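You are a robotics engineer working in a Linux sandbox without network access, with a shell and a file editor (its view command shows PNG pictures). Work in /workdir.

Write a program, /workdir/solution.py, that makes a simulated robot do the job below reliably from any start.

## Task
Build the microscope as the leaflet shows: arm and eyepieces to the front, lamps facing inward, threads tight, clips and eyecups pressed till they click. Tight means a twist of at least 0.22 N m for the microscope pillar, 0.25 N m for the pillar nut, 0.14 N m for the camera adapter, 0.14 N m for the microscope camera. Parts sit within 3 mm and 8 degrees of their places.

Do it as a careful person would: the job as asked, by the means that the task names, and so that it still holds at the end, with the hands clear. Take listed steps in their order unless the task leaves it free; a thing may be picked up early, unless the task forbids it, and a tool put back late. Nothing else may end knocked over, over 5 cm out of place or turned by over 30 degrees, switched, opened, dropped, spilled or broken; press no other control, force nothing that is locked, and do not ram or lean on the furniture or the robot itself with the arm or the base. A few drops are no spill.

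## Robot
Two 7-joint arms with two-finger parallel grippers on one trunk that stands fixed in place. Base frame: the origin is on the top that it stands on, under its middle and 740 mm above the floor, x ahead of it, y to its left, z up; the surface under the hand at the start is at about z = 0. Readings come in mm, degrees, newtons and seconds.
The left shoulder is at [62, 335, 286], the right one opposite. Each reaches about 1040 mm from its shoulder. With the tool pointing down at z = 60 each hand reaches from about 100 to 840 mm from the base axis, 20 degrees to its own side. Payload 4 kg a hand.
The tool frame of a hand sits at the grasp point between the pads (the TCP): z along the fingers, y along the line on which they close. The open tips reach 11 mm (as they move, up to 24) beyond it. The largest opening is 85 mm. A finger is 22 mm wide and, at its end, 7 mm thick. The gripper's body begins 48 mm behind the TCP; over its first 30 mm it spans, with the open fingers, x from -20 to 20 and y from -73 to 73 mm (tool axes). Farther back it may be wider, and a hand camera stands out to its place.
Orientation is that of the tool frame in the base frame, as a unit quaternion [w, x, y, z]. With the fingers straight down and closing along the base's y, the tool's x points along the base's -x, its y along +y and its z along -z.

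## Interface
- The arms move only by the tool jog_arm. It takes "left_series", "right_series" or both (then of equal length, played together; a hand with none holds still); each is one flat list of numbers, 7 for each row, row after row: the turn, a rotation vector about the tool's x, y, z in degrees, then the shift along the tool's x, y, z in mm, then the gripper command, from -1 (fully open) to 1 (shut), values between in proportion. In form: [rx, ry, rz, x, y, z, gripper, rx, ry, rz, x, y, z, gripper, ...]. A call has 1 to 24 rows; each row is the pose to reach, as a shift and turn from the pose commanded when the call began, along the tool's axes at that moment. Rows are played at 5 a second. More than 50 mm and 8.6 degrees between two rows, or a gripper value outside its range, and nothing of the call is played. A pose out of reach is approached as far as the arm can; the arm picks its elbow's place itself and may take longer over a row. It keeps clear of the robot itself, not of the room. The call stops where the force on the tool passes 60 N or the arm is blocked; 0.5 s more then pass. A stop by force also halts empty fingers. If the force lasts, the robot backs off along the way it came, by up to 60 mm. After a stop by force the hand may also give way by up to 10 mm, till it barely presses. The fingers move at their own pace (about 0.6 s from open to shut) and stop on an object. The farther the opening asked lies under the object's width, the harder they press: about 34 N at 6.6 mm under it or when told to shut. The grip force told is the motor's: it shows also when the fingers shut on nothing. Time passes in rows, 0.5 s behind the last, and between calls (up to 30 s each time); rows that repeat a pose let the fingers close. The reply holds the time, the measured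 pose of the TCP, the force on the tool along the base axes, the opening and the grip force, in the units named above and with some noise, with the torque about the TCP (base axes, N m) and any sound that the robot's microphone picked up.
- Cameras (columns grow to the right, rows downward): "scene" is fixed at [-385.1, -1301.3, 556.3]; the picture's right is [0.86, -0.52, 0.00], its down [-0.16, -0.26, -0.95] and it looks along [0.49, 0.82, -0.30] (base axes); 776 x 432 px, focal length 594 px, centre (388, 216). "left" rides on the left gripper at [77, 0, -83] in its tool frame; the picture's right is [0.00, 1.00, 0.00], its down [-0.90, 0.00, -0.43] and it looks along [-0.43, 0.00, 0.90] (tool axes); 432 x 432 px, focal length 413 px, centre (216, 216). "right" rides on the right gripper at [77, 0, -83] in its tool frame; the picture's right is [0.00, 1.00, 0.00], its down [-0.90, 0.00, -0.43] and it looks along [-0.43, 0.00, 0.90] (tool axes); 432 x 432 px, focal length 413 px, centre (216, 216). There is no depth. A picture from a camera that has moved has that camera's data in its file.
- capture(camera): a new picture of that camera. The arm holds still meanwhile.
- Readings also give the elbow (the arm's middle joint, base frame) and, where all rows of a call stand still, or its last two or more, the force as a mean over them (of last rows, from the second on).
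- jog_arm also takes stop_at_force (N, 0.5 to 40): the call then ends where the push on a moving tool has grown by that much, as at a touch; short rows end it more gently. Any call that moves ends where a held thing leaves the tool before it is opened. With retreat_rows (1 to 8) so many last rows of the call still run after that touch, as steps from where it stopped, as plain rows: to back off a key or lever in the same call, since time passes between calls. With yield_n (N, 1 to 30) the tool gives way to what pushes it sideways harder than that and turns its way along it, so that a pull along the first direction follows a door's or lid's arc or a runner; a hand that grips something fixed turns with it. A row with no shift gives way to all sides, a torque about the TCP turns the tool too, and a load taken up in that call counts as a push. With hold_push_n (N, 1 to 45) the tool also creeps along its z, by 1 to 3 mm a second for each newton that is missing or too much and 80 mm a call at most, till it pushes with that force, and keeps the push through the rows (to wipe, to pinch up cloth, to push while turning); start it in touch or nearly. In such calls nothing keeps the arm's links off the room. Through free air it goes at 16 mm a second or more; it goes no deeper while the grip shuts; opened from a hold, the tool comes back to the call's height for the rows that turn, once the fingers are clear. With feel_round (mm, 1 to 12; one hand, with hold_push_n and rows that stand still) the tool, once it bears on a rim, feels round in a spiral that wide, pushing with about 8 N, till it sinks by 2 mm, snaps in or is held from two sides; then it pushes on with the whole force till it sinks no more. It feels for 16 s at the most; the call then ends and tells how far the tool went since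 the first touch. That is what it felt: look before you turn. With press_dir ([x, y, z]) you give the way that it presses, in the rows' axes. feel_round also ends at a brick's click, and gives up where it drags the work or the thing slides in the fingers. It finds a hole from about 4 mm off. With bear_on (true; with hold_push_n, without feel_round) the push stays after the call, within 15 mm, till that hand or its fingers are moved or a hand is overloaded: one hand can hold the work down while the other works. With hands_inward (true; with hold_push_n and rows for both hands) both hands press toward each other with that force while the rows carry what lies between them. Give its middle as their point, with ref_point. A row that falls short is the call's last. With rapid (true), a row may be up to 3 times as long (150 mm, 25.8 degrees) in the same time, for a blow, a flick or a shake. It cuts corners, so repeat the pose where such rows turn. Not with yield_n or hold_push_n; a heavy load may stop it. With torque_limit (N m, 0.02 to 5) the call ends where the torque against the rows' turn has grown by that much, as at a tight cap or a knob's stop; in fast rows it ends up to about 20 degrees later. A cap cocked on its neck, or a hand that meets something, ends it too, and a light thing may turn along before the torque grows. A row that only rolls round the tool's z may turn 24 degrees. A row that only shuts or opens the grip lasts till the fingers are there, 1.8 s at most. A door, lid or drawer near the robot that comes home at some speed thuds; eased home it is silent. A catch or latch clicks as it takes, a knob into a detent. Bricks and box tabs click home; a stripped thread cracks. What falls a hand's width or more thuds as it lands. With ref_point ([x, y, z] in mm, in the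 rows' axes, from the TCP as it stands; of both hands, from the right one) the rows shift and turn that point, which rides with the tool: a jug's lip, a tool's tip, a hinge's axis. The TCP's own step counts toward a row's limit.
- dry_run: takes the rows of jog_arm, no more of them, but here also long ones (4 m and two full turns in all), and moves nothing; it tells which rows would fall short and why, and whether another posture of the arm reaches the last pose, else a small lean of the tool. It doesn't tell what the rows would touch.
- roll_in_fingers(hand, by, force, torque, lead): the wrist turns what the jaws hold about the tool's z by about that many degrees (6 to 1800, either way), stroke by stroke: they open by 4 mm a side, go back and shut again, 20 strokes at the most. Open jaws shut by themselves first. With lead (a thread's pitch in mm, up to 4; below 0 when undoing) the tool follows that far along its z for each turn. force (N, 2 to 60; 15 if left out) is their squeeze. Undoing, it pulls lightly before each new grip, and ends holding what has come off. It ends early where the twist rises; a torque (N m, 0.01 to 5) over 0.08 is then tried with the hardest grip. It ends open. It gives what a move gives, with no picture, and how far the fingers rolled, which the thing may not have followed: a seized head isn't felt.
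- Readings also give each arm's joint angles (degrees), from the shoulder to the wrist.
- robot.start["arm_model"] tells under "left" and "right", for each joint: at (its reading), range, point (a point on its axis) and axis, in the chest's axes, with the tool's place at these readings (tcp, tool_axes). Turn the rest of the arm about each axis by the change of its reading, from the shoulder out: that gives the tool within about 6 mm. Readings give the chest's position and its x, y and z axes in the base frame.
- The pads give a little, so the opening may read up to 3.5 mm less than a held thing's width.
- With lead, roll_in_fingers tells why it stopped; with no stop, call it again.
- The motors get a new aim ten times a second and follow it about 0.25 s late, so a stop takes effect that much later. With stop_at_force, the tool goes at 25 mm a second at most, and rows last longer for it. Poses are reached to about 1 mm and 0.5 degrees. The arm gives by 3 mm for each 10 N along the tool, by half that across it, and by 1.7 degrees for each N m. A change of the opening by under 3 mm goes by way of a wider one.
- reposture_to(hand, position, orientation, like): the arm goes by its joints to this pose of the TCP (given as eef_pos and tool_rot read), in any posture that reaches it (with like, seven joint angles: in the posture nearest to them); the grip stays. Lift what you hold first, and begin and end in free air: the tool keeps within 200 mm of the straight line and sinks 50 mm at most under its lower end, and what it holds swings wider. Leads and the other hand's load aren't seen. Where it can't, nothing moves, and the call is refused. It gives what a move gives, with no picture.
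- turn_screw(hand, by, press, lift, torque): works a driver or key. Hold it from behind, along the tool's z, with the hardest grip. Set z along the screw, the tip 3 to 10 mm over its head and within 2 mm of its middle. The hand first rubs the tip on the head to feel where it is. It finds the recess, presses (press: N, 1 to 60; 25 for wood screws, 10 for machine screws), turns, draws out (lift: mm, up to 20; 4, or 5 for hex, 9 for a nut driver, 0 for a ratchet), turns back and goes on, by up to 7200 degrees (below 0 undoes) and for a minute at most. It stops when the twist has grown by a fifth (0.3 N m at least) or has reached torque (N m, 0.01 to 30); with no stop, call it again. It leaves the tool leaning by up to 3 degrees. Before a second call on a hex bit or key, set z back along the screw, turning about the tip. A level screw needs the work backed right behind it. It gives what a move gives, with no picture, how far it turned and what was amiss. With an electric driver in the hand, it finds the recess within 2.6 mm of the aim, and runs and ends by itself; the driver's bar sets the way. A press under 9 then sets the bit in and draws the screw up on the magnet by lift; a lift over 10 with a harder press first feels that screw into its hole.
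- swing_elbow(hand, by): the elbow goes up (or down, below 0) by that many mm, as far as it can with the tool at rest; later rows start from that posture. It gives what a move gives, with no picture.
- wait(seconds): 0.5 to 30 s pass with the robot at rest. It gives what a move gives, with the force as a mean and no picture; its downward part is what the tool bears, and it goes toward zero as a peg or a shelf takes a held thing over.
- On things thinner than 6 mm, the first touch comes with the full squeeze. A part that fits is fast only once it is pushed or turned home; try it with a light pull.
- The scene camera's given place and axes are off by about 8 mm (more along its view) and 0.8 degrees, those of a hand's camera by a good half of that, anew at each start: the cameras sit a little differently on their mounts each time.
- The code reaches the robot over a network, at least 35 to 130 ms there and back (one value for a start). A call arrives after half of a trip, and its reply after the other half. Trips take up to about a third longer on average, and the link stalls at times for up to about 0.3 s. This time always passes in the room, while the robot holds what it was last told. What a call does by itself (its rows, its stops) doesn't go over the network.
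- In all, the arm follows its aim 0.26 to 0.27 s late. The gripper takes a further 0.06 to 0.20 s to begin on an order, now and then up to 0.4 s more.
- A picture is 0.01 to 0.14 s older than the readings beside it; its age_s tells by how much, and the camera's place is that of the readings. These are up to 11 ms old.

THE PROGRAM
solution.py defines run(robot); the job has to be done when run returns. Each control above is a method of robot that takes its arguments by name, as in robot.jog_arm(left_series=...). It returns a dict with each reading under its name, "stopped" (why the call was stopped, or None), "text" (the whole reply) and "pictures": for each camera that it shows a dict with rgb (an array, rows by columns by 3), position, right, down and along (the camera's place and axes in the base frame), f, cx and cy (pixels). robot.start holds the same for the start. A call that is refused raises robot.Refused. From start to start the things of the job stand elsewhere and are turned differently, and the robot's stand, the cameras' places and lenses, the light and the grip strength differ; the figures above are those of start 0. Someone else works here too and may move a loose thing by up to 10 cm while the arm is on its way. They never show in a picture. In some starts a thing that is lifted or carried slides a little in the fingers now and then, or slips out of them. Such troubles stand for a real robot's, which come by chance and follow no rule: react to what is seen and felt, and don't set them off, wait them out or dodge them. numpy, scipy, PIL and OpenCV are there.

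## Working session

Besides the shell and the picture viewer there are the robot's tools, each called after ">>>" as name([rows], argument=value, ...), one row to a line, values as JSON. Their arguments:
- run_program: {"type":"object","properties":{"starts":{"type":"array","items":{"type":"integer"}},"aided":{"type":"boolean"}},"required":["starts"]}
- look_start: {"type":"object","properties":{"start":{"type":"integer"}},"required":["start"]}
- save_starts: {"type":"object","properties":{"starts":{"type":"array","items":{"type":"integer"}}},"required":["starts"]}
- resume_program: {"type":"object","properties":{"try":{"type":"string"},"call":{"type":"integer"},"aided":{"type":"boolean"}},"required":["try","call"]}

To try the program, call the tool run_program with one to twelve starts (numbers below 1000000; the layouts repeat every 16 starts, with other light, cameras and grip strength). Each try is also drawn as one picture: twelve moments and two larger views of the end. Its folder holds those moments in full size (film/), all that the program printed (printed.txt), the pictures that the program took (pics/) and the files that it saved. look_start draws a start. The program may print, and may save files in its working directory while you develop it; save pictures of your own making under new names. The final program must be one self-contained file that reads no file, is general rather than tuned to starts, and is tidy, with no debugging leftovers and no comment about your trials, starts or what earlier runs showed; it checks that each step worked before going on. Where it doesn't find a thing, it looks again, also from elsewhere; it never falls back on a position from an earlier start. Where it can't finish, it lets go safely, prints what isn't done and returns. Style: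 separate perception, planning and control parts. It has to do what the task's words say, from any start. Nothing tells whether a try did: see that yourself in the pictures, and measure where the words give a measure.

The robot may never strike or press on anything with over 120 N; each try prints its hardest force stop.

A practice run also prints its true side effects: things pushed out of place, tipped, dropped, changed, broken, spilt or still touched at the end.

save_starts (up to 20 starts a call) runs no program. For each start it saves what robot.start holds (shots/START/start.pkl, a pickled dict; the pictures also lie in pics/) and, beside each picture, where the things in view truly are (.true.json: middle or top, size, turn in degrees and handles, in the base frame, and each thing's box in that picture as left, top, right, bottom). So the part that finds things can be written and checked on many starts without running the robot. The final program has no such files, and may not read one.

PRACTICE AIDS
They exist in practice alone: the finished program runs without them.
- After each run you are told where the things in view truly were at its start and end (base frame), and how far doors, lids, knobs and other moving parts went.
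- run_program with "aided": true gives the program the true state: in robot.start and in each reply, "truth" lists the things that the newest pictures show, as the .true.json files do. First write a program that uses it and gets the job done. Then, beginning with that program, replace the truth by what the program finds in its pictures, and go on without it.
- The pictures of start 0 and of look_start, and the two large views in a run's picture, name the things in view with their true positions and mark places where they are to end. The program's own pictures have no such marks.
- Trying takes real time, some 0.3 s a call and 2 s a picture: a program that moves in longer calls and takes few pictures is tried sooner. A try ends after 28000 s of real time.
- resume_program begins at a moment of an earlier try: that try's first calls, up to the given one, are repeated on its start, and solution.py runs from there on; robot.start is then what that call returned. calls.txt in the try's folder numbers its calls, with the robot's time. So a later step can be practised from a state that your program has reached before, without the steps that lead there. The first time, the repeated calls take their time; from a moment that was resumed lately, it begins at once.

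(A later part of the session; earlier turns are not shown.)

```bash
cd /workdir && sed -n '/===== fit the camera adapter/,/===== turn the head/p' runs/034_start20/log.txt | grep -v '^ *[0-9]* *[0-9]*   \(lower\|force\)' | cut -c1-200
```

```text
1094   1494 ===== fit the camera adapter real 1776 cpu 157
1095   1494 TRUTH base 324,-408,21 y-93 t0 | sleeve 399,-412,88 y53 t0 | arm 348,-408,170 y-94 t0 | collar 399,-411,210 y-158 t0 | body 305,-405,158 y148 t0 | head 290,-404,237 y-93 t0 | lens 315,-405
1097   1494 plan adapter right grip 0 tilt 0 az 255 len 13.50 cost 1.40
1101   1501 seen adapter [ 0.33  0.14  0.    0.   -0.    0.  ] 0.74 k1101_58
1114   1515 grip 33.80 22.9 [ 0.24 -0.11  0.16] [-0.56 -0.17  0.49 -0.34 -0.12 -0.21]
1116   1516 in hand [ 0.17  0.12 -0.12  0.39 -0.22 -0.01] 0.65 k1116_59
1117   1519 PRINT Trying to fit the camera adapter: the adapter has slipped out of the fingers.
1135   1540 parts; missing [] racks 2 cpu 162 clip 317,-122,6 L0 q0.85 | clip 323,-163,6 L0 q0.84 | eyepiece 260,-667,0 L0 q0.68 | eyepiece 252,-559,0 L0 q0.64 | lamp 545,-196,3 L3 q0.60 | disc 288,-5
1137   1540 plan adapter right grip 0 tilt 0 az 255 len 13.50 cost 1.40
1140   1549 seen adapter [-0.02  0.23  0.    0.    0.   -0.  ] 0.74 k1140_60
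1151   1562 grip 33.60 23.4 [-0.42  0.26  0.46] [ 0.03 -0.48  0.19  0.    0.    0.27]
1153   1563 in hand [ 0.13 -0.18 -0.29  0.46 -0.08 -0.01] 0.65 k1153_61
1157   1572 hold 0.74 33.60 k1157_62
1160   1574 hold 0.76 33.60 k1160_63
1160   1574 locate viewing head [-0.85 -0.61 -0.    0.    0.    0.26] 0.55 1305 k1160_64
1176   1595   stroke 104 False 2.10 [-0.7  2.9 10.1] [0.06 0.08 0.06] [1.31 0.49]
1177   1601   regrip 33.60 22.5 [0.8 1.2 0.6] [-0.53 -0.12 47.19]
1178   1606   stroke 270 False 1.41 [-1.7 -3.3  9.2] [-0.03  0.06  0.01] [ 0.01 -0.51]
1179   1613   regrip 33.60 22.1 [ 0.6 -0.6  0.4] [ 0.34  0.64 46.25]
1180   1618   stroke 447 False 0.51 [-2.7 -0.8  7.1] [-0.02  0.07 -0.01] [ 0.1  -1.11]
1181   1624   regrip 33.60 22.7 [ 1.   0.3 -0.5] [-0.2   0.25 45.94]
1182   1629   stroke 621 False -0.19 [-0.9 -2.6  7.3] [-0.11 -0.07 -0.01] [-0.07 -1.17]
1183   1635   regrip 33.60 22.4 [-0.2  0.7 -0.1] [-0.6   0.23 45.82]
1184   1640   stroke 803 False -1.09 [-2.4 -0.3  9.9] [-0.02  0.    0.04] [ 0.11 -1.23]
1185   1646   regrip 33.60 22.7 [-0.7 -0.3  0.8] [ 0.1   0.9  46.53]
1186   1651   stroke 979 False -0.99 [-0.5 -0.1  9.5] [-0.04  0.06  0.04] [ 0.45 -1.88]
1187   1657   regrip 33.60 22.9 [2.8 0.3 1.2] [-0.91  1.63 46.52]
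1188   1658   stroke 1010 False -1.19 [ 2.   0.1 10.3] [0.05 0.03 0.01] [0.48 1.31]
1189   1663   stroke 1064 True -1.39 [1.8 0.5 0.2] [ 0.   -0.01 -0.04] [1.23 0.11]
1190   1665   regrip 33.60 23.3 [0.5 0.6 0.2] [ 0.8   0.07 47.15]
1195   1671   tighten 0.03 0.13 [-0.92  2.1  12.34] 10.78 [ 1.26 -0.38 46.65]
1201   1677   tighten 0.09 0.12 [-0.93  0.06 12.56] 9.29 [ 1.36 -0.28 46.35]
1206   1682   tighten 0.10 0.14 [-1.66 -0.51 15.17] 8.26 [ 1.46 -0.18 46.25]
1211   1688   tighten 0.12 0.16 [-1.46  0.11 14.69] 7.22 [ 1.66 -0.18 46.15]
1216   1693   tighten 0.13 0.15 [-1.59 -0.32 14.8 ] 6.31 [ 1.66 -0.08 46.05]
1221   1698   tighten 0.14 0.14 [-0.86 -0.13 12.56] 5.16 [ 1.56 -0.28 46.05]
1226   1704   tighten 0.13 0.17 [-1.16 -0.41 12.39] 4.36 [ 1.76 -0.18 45.95]
1231   1709   tighten 0.12 0.18 [-1.87 -0.06 14.97] 3.44 [ 1.76 -0.18 45.85]
1237   1715   tighten 0.12 0.17 [-0.57  1.36 14.88] 2.41 [ 1.56 -0.48 45.85]
1238   1715   X after adapter B-93 P147 A-94 C-158 N124 Z146 H-99 D16
1239   1718   regrip 33.60 22.8 [ 0.4 -2.   0.3] [-1.64  0.82 46.05]
1245   1724   tighten 0.14 0.14 [-2.64 -2.19 13.11] 0.57 [-1.17  0.57 45.75]
1251   1730   tighten 0.11 0.15 [-0.92 -1.21 12.92] -0.23 [-1.17  0.47 45.65]
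1257   1736   tighten 0.11 0.11 [ 0.32  0.13 12.21] -1.37 [-1.07  0.37 45.55]
1262   1741   tighten 0.13 0.13 [ 0.17 -0.32 12.38] -2.75 [-0.97  0.17 45.35]
1267   1747   tighten 0.16 0.18 [-0.29  0.28 14.96] -3.55 [-0.97  0.17 45.25]
1272   1752   tighten 0.15 0.14 [-0.32 -0.18 14.94] -4.24 [-1.17  0.27 45.35]
1277   1757   tighten 0.15 0.21 [-0.47 -0.04 14.99] -5.39 [-1.17  0.17 45.15]
1282   1763   tighten 0.10 0.15 [-0.7   1.11 12.6 ] -6.42 [-1.17 -0.13 45.05]
1287   1768   tighten 0.10 0.14 [ 0.11 -0.17 12.68] -7.45 [-1.37 -0.03 44.95]
1288   1768   X after adapter B-93 P147 A-94 C-159 N123 Z145 H-106 D7
1297   1778 ===== fit the camera real 2105 cpu 165
1298   1778 TRUTH base 324,-408,21 y-93 t0 | sleeve 399,-412,88 y53 t0 | arm 348,-407,170 y-94 t0 | collar 399,-411,210 y-159 t0 | body 304,-403,158 y145 t0 | head 289,-398,237 y-106 t0 | pillar 399,-
1300   1778 plan camera right grip 0 tilt 0 az 180 len 24.00 cost 1.40
1304   1787 seen camera [ 0.06 -0.38  0.    0.    0.    0.29] 0.52 k1304_65
1316   1801 grip 47.90 22.7 [0.15 0.01 0.34] [-0.82  0.3   0.25  0.   -0.   -0.21]
1318   1802 in hand [ 0.81 -0.02 -0.77  0.11 -0.2  -0.15] 0.63 k1318_66
1323   1812 hold 0.94 47.90 k1323_67
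1327   1816 hold 0.94 47.90 k1327_68
1327   1816 locate viewing head [ -1.71   2.48  -0.     0.     0.   -13.85] 0.59 894 k1327_69
1339   1834   stroke 90 False 1.90 [0.5 2.2 7.2] [0.09 0.06 0.  ] [0.8  0.65]
1340   1841   regrip 47.90 22.4 [ 2.  -0.3  2.8] [-0.33  0.58 40.15]
1341   1846   stroke 255 False -0.05 [-1.7 -2.1 10. ] [0.01 0.04 0.04] [-0.08 -1.79]
1342   1852   regrip 47.90 22.7 [ 0.8 -0.2  0.4] [ 0.35  0.37 41.01]
1343   1857   stroke 429 False 0.65 [-0.1 -1.6  7.4] [0.03 0.05 0.04] [ 0.19 -1.32]
1344   1863   regrip 47.90 22.6 [0.7 0.2 1.2] [-0.2   0.7  39.59]
1345   1869   stroke 612 False -1.65 [-1.5 -2.8  8.6] [-0.11  0.01  0.02] [ 0.15 -1.92]
1346   1875   regrip 47.90 22.4 [ 1.6  0.6 -0.3] [-0.14  1.49 39.9 ]
1347   1877   stroke 650 False -1.05 [ 0.9 -1.2  7.5] [0.02 0.05 0.03] [1.34 1.34]
1350   1888   stroke 796 False -1.55 [ 0.7 -0.6  8.8] [0.01 0.13 0.02] [-0.43 -2.46]
1351   1895   regrip 47.90 22.8 [ 0.5 -0.4  0.1] [-0.28 -0.02 40.4 ]
1354   1909   stroke 973 False -1.25 [-2.6 -1.4  7.7] [-0.01  0.09  0.02] [ 0.19 -0.19]
1355   1915   regrip 47.90 22.9 [ 0.2 -0.6 -0.1] [-0.22  0.51 40.3 ]
1357   1923   stroke 1063 True -1.05 [0.  0.4 0.7] [ 0.01  0.01 -0.03] [0.57 0.25]
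1358   1926   regrip 47.90 22.7 [ 0.  -0.5 -0.4] [-0.03  0.22 40.9 ]
1363   1931   tighten 0.05 0.13 [-1.82  1.81 13.94] -1.38 [ 0.47  0.06 40.4 ]
1369   1938   tighten 0.10 0.13 [-0.43  0.8  13.77] -3.09 [ 0.37  0.06 40.5 ]
1374   1943   tighten 0.14 0.14 [ 0.03  0.46 13.67] -4.13 [ 0.17  0.26 40.4 ]
1379   1948   tighten 0.11 0.15 [-0.74  0.6  13.89] -5.16 [ 0.37  0.36 40.3 ]
1384   1953   tighten 0.14 0.12 [ 0.3   0.52 13.67] -5.96 [ 0.27  0.36 40.2 ]
1389   1959   tighten 0.13 0.10 [ 0.03  0.87 13.81] -7.00 [ 0.37  0.26 40.1 ]
1394   1964   tighten 0.16 0.17 [-0.12  0.53 13.72] -8.02 [ 0.37 -0.04 39.8 ]
1399   1969   tighten 0.16 0.19 [ 0.26  0.32 13.93] -8.83 [ 0.47  0.06 39.7 ]
1404   1975   tighten 0.12 0.17 [-0.03  0.84 14.15] -10.10 [ 0.57 -0.04 39.6 ]
1409   1980   tighten 0.18 0.17 [-0.11  0.28 13.53] -10.78 [ 0.67 -0.04 39.5 ]
1414   1985   tighten 0.16 0.22 [ 0.35  0.33 13.88] -11.82 [ 0.57 -0.04 39.4 ]
1419   1991   tighten 0.18 0.21 [ 0.36  0.41 13.86] -12.74 [ 0.57 -0.14 39.3 ]
1424   1996   tighten 0.10 0.19 [-0.9  -0.45 13.98] -13.90 [ 0.17  0.06 39.3 ]
1429   2001   tighten 0.14 0.19 [-0.39  0.33 13.97] -14.70 [-0.03  0.06 39.3 ]
1430   2001   X after camera B-93 P146 A-95 C-159 N123 Z143 H-115 D-1 K166
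1439   2011 ===== turn the head to the front after the camera real 2451 cpu 171
```

```bash
cd /workdir && sed -n '/===== fit the viewing head/,$p' runs/034_start19/log.txt | cut -c1-330 | head -24; grep -n "left the tool" runs/034_start19/calls.txt | head -3; sed -n '1,5p' runs/034_start19/calls.txt | cut -c1-200; ls runs/034_start19/film runs/034_start19/pics | head -30
```

```text
 962   1338 ===== fit the viewing head real 1521 cpu 113
 963   1338 TRUTH base 338,-516,21 y-90 t0 | sleeve 413,-516,88 y-108 t0 | arm 363,-516,170 y-90 t0 | collar 413,-516,210 y-75 t0 | body 318,-516,158 y139 t0 | lens 202,-518,13 y69 t0 | pillar 413,-516,126 y175 t0 | nut 413,-516,230 y58 t0
 965   1338 plan head right grip 0 tilt 0 az 270 len 12.30 cost 1.42
 969   1352 seen head [ 0.24 -0.32  0.    0.    0.   -0.12] 0.70 k0969_43
 982   1366 grip 31.70 22.2 [0.31 0.3  0.28] [-0.03 -0.15 -0.96 -0.18 -0.18 -0.19]
 984   1367 in hand [-0.28  1.08 -1.23  0.32 -0.2  -0.36] 0.73 k0984_44
 986   1373   STOPPED jog_arm stopped in row 11 (right hand): the held thing left the tool; the commanded pose is now the measured one
 986   1373   SOUND thud, thud
 986   1373 PRINT Trying to fit the viewing head: the right arm was stopped: stopped in row 11 (right hand): the held thing left the tool; the commanded pose is now the measured one.
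1005   1396 parts; missing ['head'] racks 2 cpu 142 clip 217,-249,6 L0 q0.85 | clip 211,-291,6 L0 q0.85 | disc 206,-179,12 L0 q0.84 | eyepiece 194,-735,0 L0 q0.69 | adapter 395,-688,0 L0 q0.66 | eyepiece 188,-593,0 L0 q0.66 | lamp 333,-182,3 L3 q0.62 | camera 309,-669,0 L0 q0.63 | lamp 403,-183,3 L3 q0.60 | eyecup 435,-801,0 L0 
1096   1542 parts; missing ['head'] racks 2 cpu 224 clip 217,-249,6 L0 q0.85 | clip 211,-291,6 L0 q0.85 | disc 206,-179,12 L0 q0.84 | eyepiece 194,-735,0 L0 q0.69 | adapter 395,-688,0 L0 q0.66 | eyepiece 188,-593,0 L0 q0.66 | lamp 333,-182,3 L3 q0.62 | camera 309,-669,0 L0 q0.63 | lamp 403,-183,3 L3 q0.60 | eyecup 435,-801,0 L0 
1096   1542 PRINT Trying to fit the viewing head: the head is not to be seen.
1181   1695 parts; missing ['head'] racks 2 cpu 317 clip 217,-249,6 L0 q0.85 | clip 211,-291,6 L0 q0.85 | disc 206,-179,12 L0 q0.84 | eyepiece 194,-735,0 L0 q0.69 | adapter 395,-688,0 L0 q0.66 | eyepiece 188,-593,0 L0 q0.66 | lamp 333,-182,3 L3 q0.62 | camera 309,-669,0 L0 q0.63 | lamp 403,-183,3 L3 q0.60 | eyecup 435,-801,0 L0 
1181   1695 PRINT Trying to fit the viewing head: the head is not to be seen.
1267   1852 parts; missing ['head'] racks 2 cpu 413 clip 217,-249,6 L0 q0.85 | clip 211,-291,6 L0 q0.85 | disc 206,-179,12 L0 q0.84 | eyepiece 194,-735,0 L0 q0.69 | adapter 395,-688,0 L0 q0.66 | eyepiece 188,-593,0 L0 q0.66 | lamp 333,-182,3 L3 q0.62 | camera 309,-669,0 L0 q0.63 | lamp 403,-183,3 L3 q0.60 | eyecup 435,-801,0 L0 
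1267   1852 PRINT Trying to fit the viewing head: the head is not to be seen.
1355   2004 parts; missing ['head'] racks 2 cpu 512 clip 217,-249,6 L0 q0.85 | clip 211,-291,6 L0 q0.85 | disc 206,-179,12 L0 q0.84 | eyepiece 194,-735,0 L0 q0.69 | adapter 395,-688,0 L0 q0.66 | eyepiece 188,-593,0 L0 q0.66 | lamp 333,-182,3 L3 q0.62 | camera 309,-669,0 L0 q0.63 | lamp 403,-183,3 L3 q0.60 | eyecup 435,-801,0 L0 
1355   2004 PRINT Trying to fit the viewing head: the head is not to be seen.
1440   2152 parts; missing ['head'] racks 2 cpu 592 clip 217,-249,6 L0 q0.85 | clip 211,-291,6 L0 q0.85 | disc 206,-179,12 L0 q0.84 | eyepiece 194,-735,0 L0 q0.69 | adapter 395,-688,0 L0 q0.66 | eyepiece 188,-593,0 L0 q0.66 | lamp 333,-182,3 L3 q0.62 | camera 309,-669,0 L0 q0.63 | lamp 403,-183,3 L3 q0.60 | eyecup 435,-801,0 L0 
1440   2152 PRINT Trying to fit the viewing head: the head is not to be seen.
1530   2307 parts; missing ['head'] racks 2 cpu 677 clip 217,-249,6 L0 q0.85 | clip 211,-291,6 L0 q0.85 | disc 206,-179,12 L0 q0.84 | eyepiece 194,-735,0 L0 q0.69 | adapter 395,-688,0 L0 q0.66 | eyepiece 188,-593,0 L0 q0.66 | lamp 333,-182,3 L3 q0.62 | camera 309,-669,0 L0 q0.63 | lamp 403,-183,3 L3 q0.60 | eyecup 435,-801,0 L0 
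1530   2307 PRINT Trying to fit the viewing head: the head is not to be seen.
1617   2465 parts; missing ['head'] racks 2 cpu 767 clip 217,-249,6 L0 q0.85 | clip 211,-291,6 L0 q0.85 | disc 206,-179,12 L0 q0.84 | eyepiece 194,-735,0 L0 q0.69 | adapter 395,-688,0 L0 q0.66 | eyepiece 188,-593,0 L0 q0.66 | lamp 333,-182,3 L3 q0.62 | camera 309,-669,0 L0 q0.63 | lamp 403,-183,3 L3 q0.60 | eyecup 435,-801,0 L0 
1617   2465 PRINT Trying to fit the viewing head: the head is not to be seen.
1 1.2 s jog_arm
2 2.6 s jog_arm
3 8.3 s reposture_to
4 9.9 s jog_arm
5 11.0 s wait
runs/034_start19/film:
00_0s.png
01_444s.png
02_826s.png
03_1062s.png
04_1106s.png
05_1133s.png
06_1245s.png
07_1273s.png
08_1575s.png
09_1839s.png
10_2263s.png
11_2613s.png

runs/034_start19/pics:
000_left.json
000_left.png
000_right.json
000_right.png
000_scene.json
000_scene.png
014_left.json
014_left.png
018_left.json
018_left.png
022_left.json
022_left.png
028_left.json
028_left.png
032_left.json
```

View /workdir/runs/034_start19/film.png

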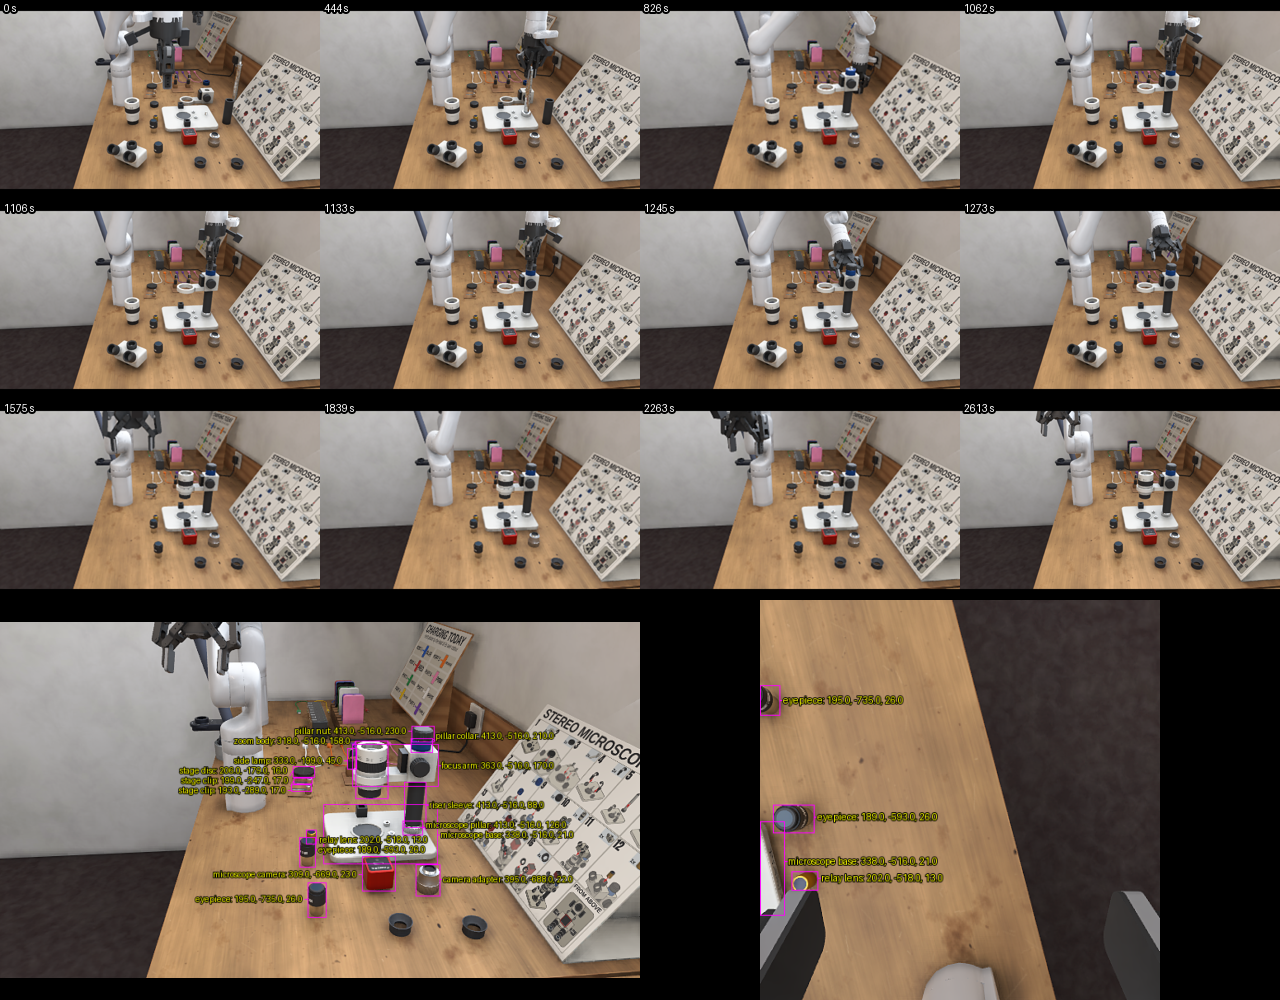

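```bash
cd /workdir && for f in runs/0{29,30,31,32,34}_*/log.txt; do [ -f $f ] || continue; grep -n -B4 -E 'slipped|left the tool|has slid' $f | grep -E 'in hand|slipped|left the tool|has slid' | grep -v 'PRINT Trying.*stopped' | cut -c1-150 | sed "s|^|${f:5:11} |"; done; grep -E 'plan pillar|fit the pillar real|grip 21' runs/034_start27/log.txt | head; sed -n '/fit the pillar real/,/fit the riser/p' runs/034_start27/log.txt | grep -v '  X\|lower\|force\|stroke\|regrip' | cut -c1-160 | head -30
```

```text
029_start18 11- 135    257 in hand [-0.54 -0.6   0.41  0.45  0.52 -0.  ] 0.57 k0135_1
029_start18 12: 137    262   STOPPED jog_arm stopped in row 8 (right hand): the held thing left the tool; the commanded pose is now the measured one
029_start18 14: 137    262 TROUBLE the right arm was stopped: stopped in row 8 (right hand): the held thing left the tool; the commanded pose is now the measured 
029_start19 11- 144    264 in hand [-0.15  0.27  0.11 -0.52 -0.09  0.37] 0.39 k0144_1
029_start19 12- 148    272 in hand [-1.01  0.22  0.77 -0.09  0.55  0.06] 0.61 0.64 k0148_2
029_start19 13: 148    272 PRINT The disc has slid in the fingers by 1 mm and 1 degrees.
029_start19 56- 303    459 in hand [-0.02  0.03  0.49 -0.02  0.36 -0.05] 0.47 k0303_19
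029_start19 57- 308    466 in hand [-3.    0.05  8.54 -0.01 -1.37  0.  ] 0.22 0.47 k0308_20
029_start19 58: 308    466 PRINT The lamp has slid in the fingers by 9 mm and 1 degrees.
029_start19 89- 418    604 in hand [-0.06  0.47  0.19 -0.06 -0.19  0.  ] 0.50 k0418_31
029_start19 90- 422    611 in hand [-2.12 -0.01  0.02  0.06  0.45  0.  ] 0.63 0.70 k0422_32
029_start19 91: 422    611 PRINT The pillar has slid in the fingers by 2 mm and 0 degrees.
029_start19 281-1245   1746 in hand [-0.24 -0.48  0.56  0.11  0.24 -0.06] 0.44 k1245_85
029_start19 282-1249   1753 in hand [-1.16  0.05  4.39 -0.03  0.25  0.  ] 0.33 0.64 k1249_86
029_start19 283:1249   1753 PRINT The relay has slid in the fingers by 5 mm and 0 degrees.
029_start19 359-1642   2275 in hand [-0.39 -0.53  0.55 -0.18  0.73  0.06] 0.52 k1642_109
029_start19 360-1646   2283 in hand [-0.96  0.47  4.35  0.01 -4.9  -0.  ] 0.19 0.53 k1646_110
029_start19 361:1646   2283 PRINT The eyepiece has slid in the fingers by 4 mm and 5 degrees.
029_start22 24- 203    343 in hand [-0.04 -0.09  0.02  0.   -0.02  0.  ] 0.61 k0203_7
029_start22 25- 207    350 in hand [-1.69 -0.19  1.58  0.01 -3.65  1.01] 0.47 0.64 k0207_8
029_start22 26: 207    350 PRINT The clip has slid in the fingers by 2 mm and 4 degrees.
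029_start22 77- 355    525 in hand [ 0.27  0.05  0.1  -0.03  0.04  0.05] 0.23 k0355_19
029_start22 78- 359    532 in hand [-3.66 -0.06  3.54  0.23  0.22 -0.  ] 0.34 0.51 k0359_20
029_start22 79: 359    532 PRINT The lamp has slid in the fingers by 5 mm and 0 degrees.
029_start31 52- 302    465 in hand [ 0.09  0.08  0.11 -0.   -0.02 -0.06] 0.27 k0302_19
029_start31 53- 307    472 in hand [ 8.61  0.1  -0.19 -0.32  2.    0.  ] 0.21 0.34 k0307_20
029_start31 54: 307    472 PRINT The lamp has slid in the fingers by 9 mm and 2 degrees.
029_start31 106- 521    778 in hand [ 0.3   0.17  0.35 -0.09  0.13  0.03] 0.28 k0521_25
029_start31 107- 525    785 in hand [-3.27 -0.24  3.06 -0.06  0.03  0.  ] 0.46 0.60 k0525_26
029_start31 108: 525    785 PRINT The lamp has slid in the fingers by 4 mm and 0 degrees.
032_start55 100- 469    757 in hand [-0.34 -0.51 -0.25  0.06  0.4   0.06] 0.43 k0469_32
032_start55 103: 474    770 PRINT The lamp has slid in the fingers by 11 mm and 16 degrees.
032_start58 84- 432    646 in hand [-0.16 -1.06  0.42 -0.5  -0.08  0.03] 0.51 k0432_31
032_start58 87: 438    664 PRINT The lamp has slid in the fingers by 5 mm and 5 degrees.
032_start58 328:1433   1925 PRINT The zoom has slid in the fingers by 4 mm and 0 degrees.
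032_start58 352:1538   2070 PRINT The zoom has slid in the fingers by 2 mm and 0 degrees.
032_start60 12- 141    264 in hand [-0.5  -0.15 -0.68  0.42 -0.33 -0.  ] 0.60 k0141_2
032_start60 13: 142    267 PRINT Trying to fit the stage disc: the disc has slipped out of the fingers.
034_start19 314- 984   1367 in hand [-0.28  1.08 -1.23  0.32 -0.2  -0.36] 0.73 k0984_44
034_start19 315: 986   1373   STOPPED jog_arm stopped in row 11 (right hand): the held thing left the tool; the commanded pose is now the measured one
034_start20 107- 404    588 in hand [ 0.58 -0.41 -0.08 -0.15 -0.13  0.  ] 0.76 k0404_8
034_start20 110: 408    596 PRINT The sleeve has slid in the fingers by 13 mm and 3 degrees.
034_start20 364-1116   1516 in hand [ 0.17  0.12 -0.12  0.39 -0.22 -0.01] 0.65 k1116_59
034_start20 365:1117   1519 PRINT Trying to fit the camera adapter: the adapter has slipped out of the fingers.
034_start22 317- 966   1382 in hand [ 0.4   0.63 -1.38 -0.05 -0.23  0.02] 0.57 k0966_38
034_start22 320: 970   1390 PRINT The zoom has slid in the fingers by 14 mm and 1 degrees.
 113    205 ===== fit the pillar real 282 cpu 89
 117    214 plan pillar right grip 0 tilt -25 az 0 len 32.08 cost 6.14 via [270. 160.] up 1.00
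 130    234 grip 21.40 36.3 [-0.2   0.68  0.73] [ 0.09 -0.02 -0.29 -0.11 -0.04 -0.02]
 155    272 plan pillar left grip 0 tilt 0 az 225 len 34.00 cost 1.40
 170    293 grip 21.40 36.7 [0.31 0.08 0.48] [ 0.07 -0.15 -0.02  0.43 -0.19 -0.11]
 200    335   regrip 21.40 36.6 [ 0.5 -0.2 -0.3] [  0.01   0.21 187.11]
 202    346   regrip 21.40 37.0 [ 2.1 -1.2  1.3] [ -0.13  -0.24 187.85]
 204    356   regrip 21.40 36.4 [-0.7  0.7  0.3] [  0.06   0.67 187.9 ]
 206    367   regrip 21.40 36.8 [-0.1 -0.6 -0.6] [  0.32  -0.14 187.46]
 208    378   regrip 21.40 36.1 [ 1.  -0.1  0.8] [  0.61   0.6  187.72]
 113    205 ===== fit the pillar real 282 cpu 89
 114    205 TRUTH base 338,-16,21 y-90 t0
 117    214 plan pillar right grip 0 tilt -25 az 0 len 32.08 cost 6.14 via [270. 160.] up 1.00
 120    221 seen pillar [-0.32 -1.11 -0.    0.   -0.   -0.  ] 0.63 k0120_1
 130    234 grip 21.40 36.3 [-0.2   0.68  0.73] [ 0.09 -0.02 -0.29 -0.11 -0.04 -0.02]
 132    235 in hand [ 0.29  0.58 -0.13  0.23 -0.01 -0.  ] 0.46 k0132_2
 137    245 hold 0.78 21.40 k0137_3
 155    272 plan pillar left grip 0 tilt 0 az 225 len 34.00 cost 1.40
 159    279 seen pillar [ 0.55  0.89  0.    0.   -0.   -0.  ] 0.63 k0159_4
 170    293 grip 21.40 36.7 [0.31 0.08 0.48] [ 0.07 -0.15 -0.02  0.43 -0.19 -0.11]
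 172    294 in hand [-0.7   1.7  -0.09  0.37  0.07 -0.01] 0.55 k0172_5
 176    301 hold 0.90 21.40 k0176_6
 180    304 hold 0.89 21.40 k0180_7
 180    304 locate base [-0.04 -0.02  0.   -0.   -0.   -0.05] 0.80 718 k0180_8
 356    546 ===== tighten the pillar real 644 cpu 98
 357    546 TRUTH base 338,-16,21 y-90 t0 | pillar 413,-16,126 y108 t0
 357    546 ===== fit the riser sleeve real 644 cpu 98
```

```bash
cd /workdir && for s in 19 22 27; do echo "#### $s"; grep -E '  X |^ *[0-9]+ +[0-9]+ X|True|tighten' runs/034_start$s/log.txt | grep -v 'lower\|X text\|back\|regripped\|about\|long' | cut -c1-130 | sed -n '1,/X end/p' | awk '{$1="";$2="";print}' | sed 's/\] \[[^]]*\]/]/' ; done
```

```text
#### 19
  stroke 1414 True -0.58 [0.6 0.1 0.7] [-0.01 -0.17]
  X start hand -65.0 [-0.03 -0.02 -0.04 -0.01] B-90 P-165
  X step hand -68.0 [0.14 0.16 0.14 0.18] B-90 P-168
  X step hand -70.6 [0.19 0.18 0.21 0.19] B-90 P-170
  X step hand -73.7 [0.27 0.23 0.2 0.2 ] B-90 P-173
  X step hand -76.5 [0.3 0.3 0.28 0.22] B-90 P-175
  X step hand -79.7 [0.28 0.3 0.3 0.3 ] B-90 P-178
  X limit 0.20 hand -76.1 [-0.11 -0.12 -0.15 -0.11] B-90 P-178
  X probe hand -76.8 [0.25 0.27 0.27 0.24] B-90 P-178
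  X probe hand -78.2 [0.28 0.27 0.26 0.25] B-90 P-178
  X probe hand -79.7 [0.28 0.26 0.25 0.26] B-90 P-178
  X probe hand -81.2 [0.26 0.22 0.3 0.24] B-90 P-178
  X limit 0.30 hand -101.7 [-0.1 -0.08 -0.13 -0.08] B-90 P-178
  X probe hand -12.6 [0.29 0.25 0.25 0.28] B-90 P-178
  X probe hand -13.9 [0.34 0.29 0.25 0.32] B-90 P-178
  X probe hand -15.6 [0.28 0.24 0.22 0.23] B-90 P-179
  X probe hand -17.2 [0.24 0.24 0.21 0.22] B-90 P-179
  ===== tighten the pillar real 622 cpu 80
  stroke 2174 True -0.78 [ 1.7 0.5 -0.4] [-1.2 0.66]
  X start hand -13.2 [-0.02 0.02 -0.02 0.01] B-90 P-179 S-101 A-83 C-68 N85
  X step hand -15.7 [0.09 0.09 0.07 0.08] B-90 P-179 S-101 A-83 C-68 N82
  X step hand -18.8 [0.15 0.07 0.11 0.08] B-90 P-179 S-101 A-83 C-68 N80
  X step hand -21.6 [0.19 0.13 0.14 0.1 ] B-90 P-179 S-101 A-83 C-68 N77
  X step hand -24.8 [0.23 0.18 0.14 0.15] B-90 P-179 S-101 A-83 C-69 N74
  X step hand -27.8 [0.29 0.2 0.13 0.09] B-90 P-179 S-101 A-83 C-69 N72
  X step hand -30.9 [0.3 0.25 0.22 0.14] B-90 P-179 S-101 A-84 C-69 N69
  X step hand -33.6 [0.31 0.26 0.24 0.18] B-90 P-180 S-103 A-85 C-70 N67
  X limit 0.25 hand -28.0 [-0.2 -0.17 -0.11 -0.13] B-90 P-180 S-102 A-85 C-70 N72
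  X probe hand -28.2 [0.2 0.17 0.15 0.09] B-90 P-180 S-102 A-85 C-70 N72
  X probe hand -28.6 [0.25 0.16 0.12 0.13] B-90 P-180 S-102 A-85 C-70 N72
  X probe hand -29.0 [0.25 0.22 0.13 0.15] B-90 P-180 S-102 A-85 C-70 N71
  X probe hand -29.8 [0.26 0.18 0.15 0.11] B-90 P-180 S-102 A-85 C-70 N71
  X limit 0.33 hand -32.6 [-0.07 -0.08 -0.11 -0.09] B-90 P-180 S-102 A-85 C-70 N68
  X probe hand -32.9 [0.26 0.22 0.17 0.13] B-90 P-180 S-103 A-85 C-70 N68
  X probe hand -33.2 [0.27 0.25 0.13 0.14] B-90 P-180 S-103 A-85 C-70 N68
  X probe hand -33.5 [0.27 0.18 0.23 0.21] B-90 P-180 S-103 A-85 C-70 N67
  X probe hand -34.3 [0.33 0.24 0.19 0.16] B-90 P-180 S-103 A-85 C-70 N67
  tighten 0.18 0.28 [-0.52 -0.52 -0.04] -36.73 [ 0.13 -0.01 25.9 ]
  tighten 0.23 0.36 [ 2.6 -0.83 -0.21] -38.54 [-0.17 -0.01 25.9 ]
  tighten 0.25 0.38 [-0.54 -0.52 -0.16] -39.73 [ 0.13 -0.11 26. ]
  tighten 0.23 0.41 [-0.5 -0.95 0.04] -40.71 [ 0.23 -0.01 25.9 ]
  tighten 0.26 0.42 [-0.56 -0.19 0.27] -42.09 [ 0.13 -0.11 25.9 ]
  tighten 0.25 0.33 [-0.17 -0.32 -0.13] -43.07 [ 0.13 -0.11 25.9 ]
  tighten 0.27 0.43 [-0.49 -0.52 0.21] -44.16 [ 0.13 -0.11 25.9 ]
  tighten 0.26 0.35 [0. 2.51 0.44] -45.03 [ 0.13 -0.21 26. ]
  tighten 0.25 0.40 [-0.15 -0.01 0.05] -46.31 [ 0.13 -0.11 26. ]
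  X after nut B-90 P175 A-90 C-76 N58 Z64 H-37
  X arm skew -0.04
  X arm start hand 90.2 [-0.16 -0.23 -0.22 -0.17] B-90 P175 S-108 A-90 C-76 N58
  X arm ccw hand 90.6 [-0.31] B-90 P175 S-108 A-90 C-75 N58
  X arm ccw hand 91.6 [-0.34] B-90 P176 S-107 A-89 C-74 N59
  X arm ccw hand 92.6 [-0.26] B-90 P177 S-106 A-88 C-73 N60
  X arm cw hand 92.6 [0.19] B-90 P177 S-106 A-88 C-73 N60
  X arm cw hand 91.2 [0.35] B-90 P176 S-107 A-89 C-75 N59
  X arm cw hand 90.3 [0.33] B-90 P175 S-108 A-90 C-75 N58
  X end B-90 P175 S-108 A-90 C-76 N58
#### 22
  stroke 1419 True 0.12 [0.5 0.1 0.4] [1.21 0.25]
  X start hand -69.4 [-0.03 -0.02 -0.04 -0.04] B-91 P78
  X step hand -71.7 [0.24 0.22 0.17 0.19] B-91 P76
  X step hand -74.9 [0.24 0.24 0.21 0.19] B-91 P73
  X step hand -77.8 [0.23 0.23 0.26 0.18] B-91 P71
  X step hand -80.3 [0.31 0.27 0.28 0.28] B-91 P69
  X limit 0.20 hand -73.5 [ 0.02 -0.02 0. -0.01] B-91 P72
  X probe hand -74.7 [0.23 0.17 0.19 0.24] B-91 P72
  X probe hand -76.0 [0.23 0.17 0.2 0.18] B-91 P72
  X probe hand -77.5 [0.25 0.26 0.24 0.26] B-91 P71
  X probe hand -78.9 [0.28 0.28 0.3 0.27] B-91 P70
  X limit 0.30 hand -80.8 [-0.01 -0.03 0. -0.04] B-91 P69
  X probe hand -81.8 [0.28 0.3 0.24 0.28] B-91 P69
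  X probe hand -83.4 [0.22 0.23 0.2 0.19] B-91 P68
  X probe hand -84.8 [0.2 0.2 0.2 0.18] B-91 P68
  X probe hand -86.5 [0.22 0.21 0.18 0.2 ] B-91 P68
  ===== tighten the pillar real 723 cpu 99
  stroke 2172 True -1.48 [0.7 0.4 0.7] [-0.9 0.57]
  X start hand 77.2 [0.05 0.06 0.07 0.05] B-91 P68 S-152 A-84 C-101 N-155
  X step hand 74.3 [0.11 0.11 0.09 0.09] B-91 P68 S-152 A-84 C-101 N-157
  X step hand 71.3 [0.17 0.13 0.09 0.05] B-91 P68 S-152 A-84 C-101 N-160
  X step hand 68.4 [0.2 0.15 0.12 0.07] B-91 P68 S-152 A-84 C-101 N-163
  X step hand 65.5 [0.21 0.17 0.13 0.13] B-91 P68 S-152 A-84 C-102 N-166
  X step hand 62.4 [0.25 0.21 0.19 0.13] B-91 P68 S-152 A-84 C-102 N-168
  X step hand 59.3 [0.24 0.27 0.19 0.11] B-91 P68 S-152 A-84 C-102 N-170
  X step hand 56.3 [0.23 0.2 0.16 0.11] B-91 P68 S-152 A-84 C-102 N-170
  X step hand 53.7 [0.31 0.24 0.2 0.15] B-91 P67 S-153 A-85 C-103 N-172
  X step hand 50.4 [0.34 0.25 0.22 0.2 ] B-91 P65 S-154 A-87 C-105 N-175
  X limit 0.25 hand 56.3 [-0.2 -0.16 -0.12 -0.08] B-91 P66 S-154 A-87 C-104 N-170
  X probe hand 56.3 [0.22 0.17 0.13 0.08] B-91 P66 S-154 A-87 C-104 N-170
  X probe hand 55.9 [0.24 0.23 0.1 0.1 ] B-91 P66 S-154 A-87 C-104 N-170
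  X probe hand 55.3 [0.25 0.21 0.17 0.16] B-91 P66 S-154 A-87 C-104 N-171
  X probe hand 55.0 [0.21 0.13 0.17 0.13] B-91 P66 S-154 A-87 C-104 N-171
  X limit 0.33 hand 52.0 [-0.04 -0.08 -0.03 -0.03] B-91 P66 S-154 A-87 C-104 N-173
  X probe hand 51.7 [0.26 0.18 0.15 0.12] B-91 P65 S-154 A-87 C-104 N-174
  X probe hand 51.4 [0.28 0.21 0.12 0.11] B-91 P65 S-154 A-87 C-104 N-174
  X probe hand 50.7 [0.32 0.28 0.22 0.14] B-91 P65 S-155 A-87 C-104 N-174
  X probe hand 50.4 [0.27 0.19 0.2 0.11] B-91 P65 S-155 A-87 C-105 N-174
  tighten 0.22 0.34 [-3.6 -2.08 0.69] 48.01 [-0.72 -0.49 25.7 ]
  tighten 0.25 0.36 [-3.45 -0.06 0.36] 46.67 [-0.72 -0.59 25.8 ]
  tighten 0.24 0.36 [-0.58 -0.34 0.15] 45.54 [-1.02 -0.59 25.8 ]
  tighten 0.22 0.38 [ 2.86 -0.25 0.25] 44.05 [-1.22 -0.49 25.8 ]
  tighten 0.26 0.40 [1.39 2.01 2.49] 42.82 [-1.12 -0.69 25.8 ]
  tighten 0.24 0.43 [ 0. -0.07 2.61] 41.84 [-1.12 -0.59 25.8 ]
  tighten 0.26 0.35 [-2.23 -1.92 1.87] 40.39 [-0.92 -0.39 25.8 ]
  tighten 0.22 0.34 [-0.24 -0.64 2.67] 39.62 [-1.02 -0.39 25.8 ]
  tighten 0.28 0.36 [0.73 1.68 2.7 ] 38.28 [-1.12 -0.49 25.8 ]
  tighten 0.26 0.37 [0.28 0.38 2.85] 37.45 [-1.12 -0.49 25.8 ]
  tighten 0.29 0.41 [0.6 0.84 2.79] 36.25 [-1.12 -0.49 25.8 ]
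  tighten 0.25 0.36 [-0.06 -0.92 3.15] 35.38 [-1.12 -0.39 25.8 ]
  tighten 0.28 0.42 [2.13 0.95 3.06] 34.30 [-1.32 -0.49 25.8 ]
  X after nut B-91 P58 A-95 C-113 N173 Z137 H-91
  X arm skew -4.47
  X arm start hand -94.4 [ 0.06 -0.01 -0.01 0.08] B-91 P58 S-163 A-95 C-113 N173
  X arm ccw hand -94.1 [-0.31] B-91 P58 S-162 A-95 C-113 N173
  X arm ccw hand -93.4 [-0.19] B-91 P59 S-162 A-94 C-112 N174
  X arm ccw hand -92.3 [-0.39] B-91 P60 S-160 A-93 C-111 N175
  X end B-91 P60 S-160 A-93 C-111 N175
#### 27
  stroke 1418 True -0.68 [0.8 0. 1.2] [0.32 0.33]
  X start hand -66.4 [-0.04 -0.09 -0.05 -0.08] B-90 P125
  X step hand -68.9 [0.18 0.15 0.14 0.16] B-90 P122
  X step hand -71.4 [0.23 0.23 0.24 0.25] B-90 P120
  X step hand -74.7 [0.25 0.24 0.22 0.21] B-90 P116
  X step hand -77.5 [0.29 0.29 0.31 0.25] B-90 P114
  X limit 0.20 hand -71.2 [-0.01 0.02 -0.01 0.01] B-90 P120
  X probe hand -72.3 [0.21 0.22 0.22 0.21] B-90 P119
  X probe hand -73.4 [0.23 0.24 0.26 0.24] B-90 P118
  X probe hand -74.9 [0.27 0.24 0.22 0.24] B-90 P116
  X probe hand -76.5 [0.3 0.24 0.24 0.27] B-90 P115
  X limit 0.30 hand -79.2 [-0.11 -0.12 -0.11 -0.17] B-90 P113
  X probe hand -79.7 [0.32 0.36 0.31 0.29] B-90 P112
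  X probe hand -81.4 [0.34 0.37 0.32 0.31] B-90 P111
  X probe hand -82.8 [0.38 0.38 0.35 0.34] B-90 P109
  X probe hand -84.3 [0.4 0.4 0.39 0.38] B-90 P108
  ===== tighten the pillar real 644 cpu 98
  stroke 2168 True -0.18 [ 0.5 -2.1 0.3] [-0.03 -0.05]
  X start hand -8.4 [-0.02 -0.02 -0.01 0. ] B-90 P108 S-8 A-83 C153 N-145
  X step hand -11.3 [0.09 0.04 0.08 0.06] B-90 P108 S-8 A-83 C153 N-148
  X step hand -14.3 [0.13 0.14 0.12 0.05] B-90 P108 S-8 A-83 C153 N-151
  X step hand -17.2 [0.15 0.12 0.08 0.02] B-90 P108 S-8 A-83 C153 N-154
  X step hand -20.3 [0.19 0.12 0.1 0.03] B-90 P108 S-8 A-83 C152 N-156
  X step hand -23.1 [0.19 0.12 0.11 0.09] B-90 P108 S-8 A-84 C152 N-159
  X step hand -26.3 [0.18 0.16 0.1 0.11] B-90 P108 S-8 A-84 C152 N-162
  X step hand -29.2 [0.29 0.25 0.19 0.14] B-90 P108 S-8 A-84 C152 N-165
  X step hand -31.9 [0.35 0.28 0.26 0.18] B-90 P108 S-8 A-84 C152 N-167
  X limit 0.25 hand -26.1 [-0.09 -0.11 -0.09 -0.09] B-90 P108 S-8 A-83 C153 N-162
  X probe hand -26.3 [0.26 0.17 0.16 0.13] B-90 P108 S-8 A-83 C152 N-162
  X probe hand -26.7 [0.22 0.24 0.18 0.15] B-90 P108 S-8 A-84 C152 N-162
  X probe hand -27.1 [0.24 0.17 0.17 0.26] B-90 P108 S-8 A-84 C152 N-163
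  X probe hand -27.9 [0.27 0.2 0.15 0.15] B-90 P108 S-8 A-84 C152 N-163
  X limit 0.33 hand -29.7 [-0.02 -0.03 -0.09 -0.03] B-90 P108 S-8 A-84 C152 N-165
  X probe hand -29.9 [0.25 0.2 0.14 0.08] B-90 P108 S-8 A-84 C152 N-165
  X probe hand -30.3 [0.22 0.19 0.15 0.11] B-90 P108 S-8 A-84 C152 N-165
  X probe hand -30.9 [0.3 0.26 0.2 0.17] B-90 P108 S-8 A-84 C152 N-166
  X probe hand -31.2 [0.3 0.2 0.12 0.12] B-90 P108 S-8 A-84 C152 N-166
  tighten 0.23 0.36 [ 0.17 0.11 -0.09] -33.61 [-0.38 0.34 25.4 ]
  tighten 0.25 0.35 [-0.03 0.05 -0.25] -35.02 [-0.38 0.34 25.4 ]
  tighten 0.27 0.38 [-0.02 -0.15 0.04] -36.11 [-0.38 0.44 25.3 ]
  tighten 0.29 0.37 [-0.03 -0.37 0.37] -36.94 [-0.28 0.44 25.3 ]
  tighten 0.24 0.37 [-0.12 -0.26 0.19] -38.03 [-0.28 0.44 25.3 ]
  tighten 0.26 0.37 [-0.22 -0.13 -0.07] -39.15 [-0.28 0.44 25.2 ]
  tighten 0.24 0.34 [-0.02 -0.27 -3.24] -40.24 [-0.28 0.44 25.3 ]
  tighten 0.26 0.35 [ 0.09 -0.32 -3.65] -41.58 [-0.28 0.44 25.3 ]
  X after nut B-90 P103 A-89 C147 N-175 Z72 H-90 D-110
  X arm skew 1.78
  X arm start hand -88.9 [ 0.09 0.08 0.09 -0.13] B-90 P103 S-13 A-89 C147 N-175
  X arm ccw hand -88.3 [-0.28] B-90 P104 S-13 A-88 C148 N-174
  X arm ccw hand -87.0 [-0.41] B-90 P105 S-11 A-87 C149 N-173
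  X arm ccw hand -86.3 [-0.36] B-90 P105 S-11 A-86 C150 N-173
  X arm cw hand -86.3 [0.26] B-90 P105 S-11 A-86 C150 N-173
  X arm cw hand -88.1 [0.24] B-90 P104 S-12 A-88 C148 N-174
  X arm cw hand -89.6 [0.13] B-90 P102 S-14 A-89 C146 N-176
  X arm cw hand -90.2 [0.78] B-90 P102 S-14 A-90 C146 N-176
  X end B-90 P102 S-14 A-90 C146 N-176
```

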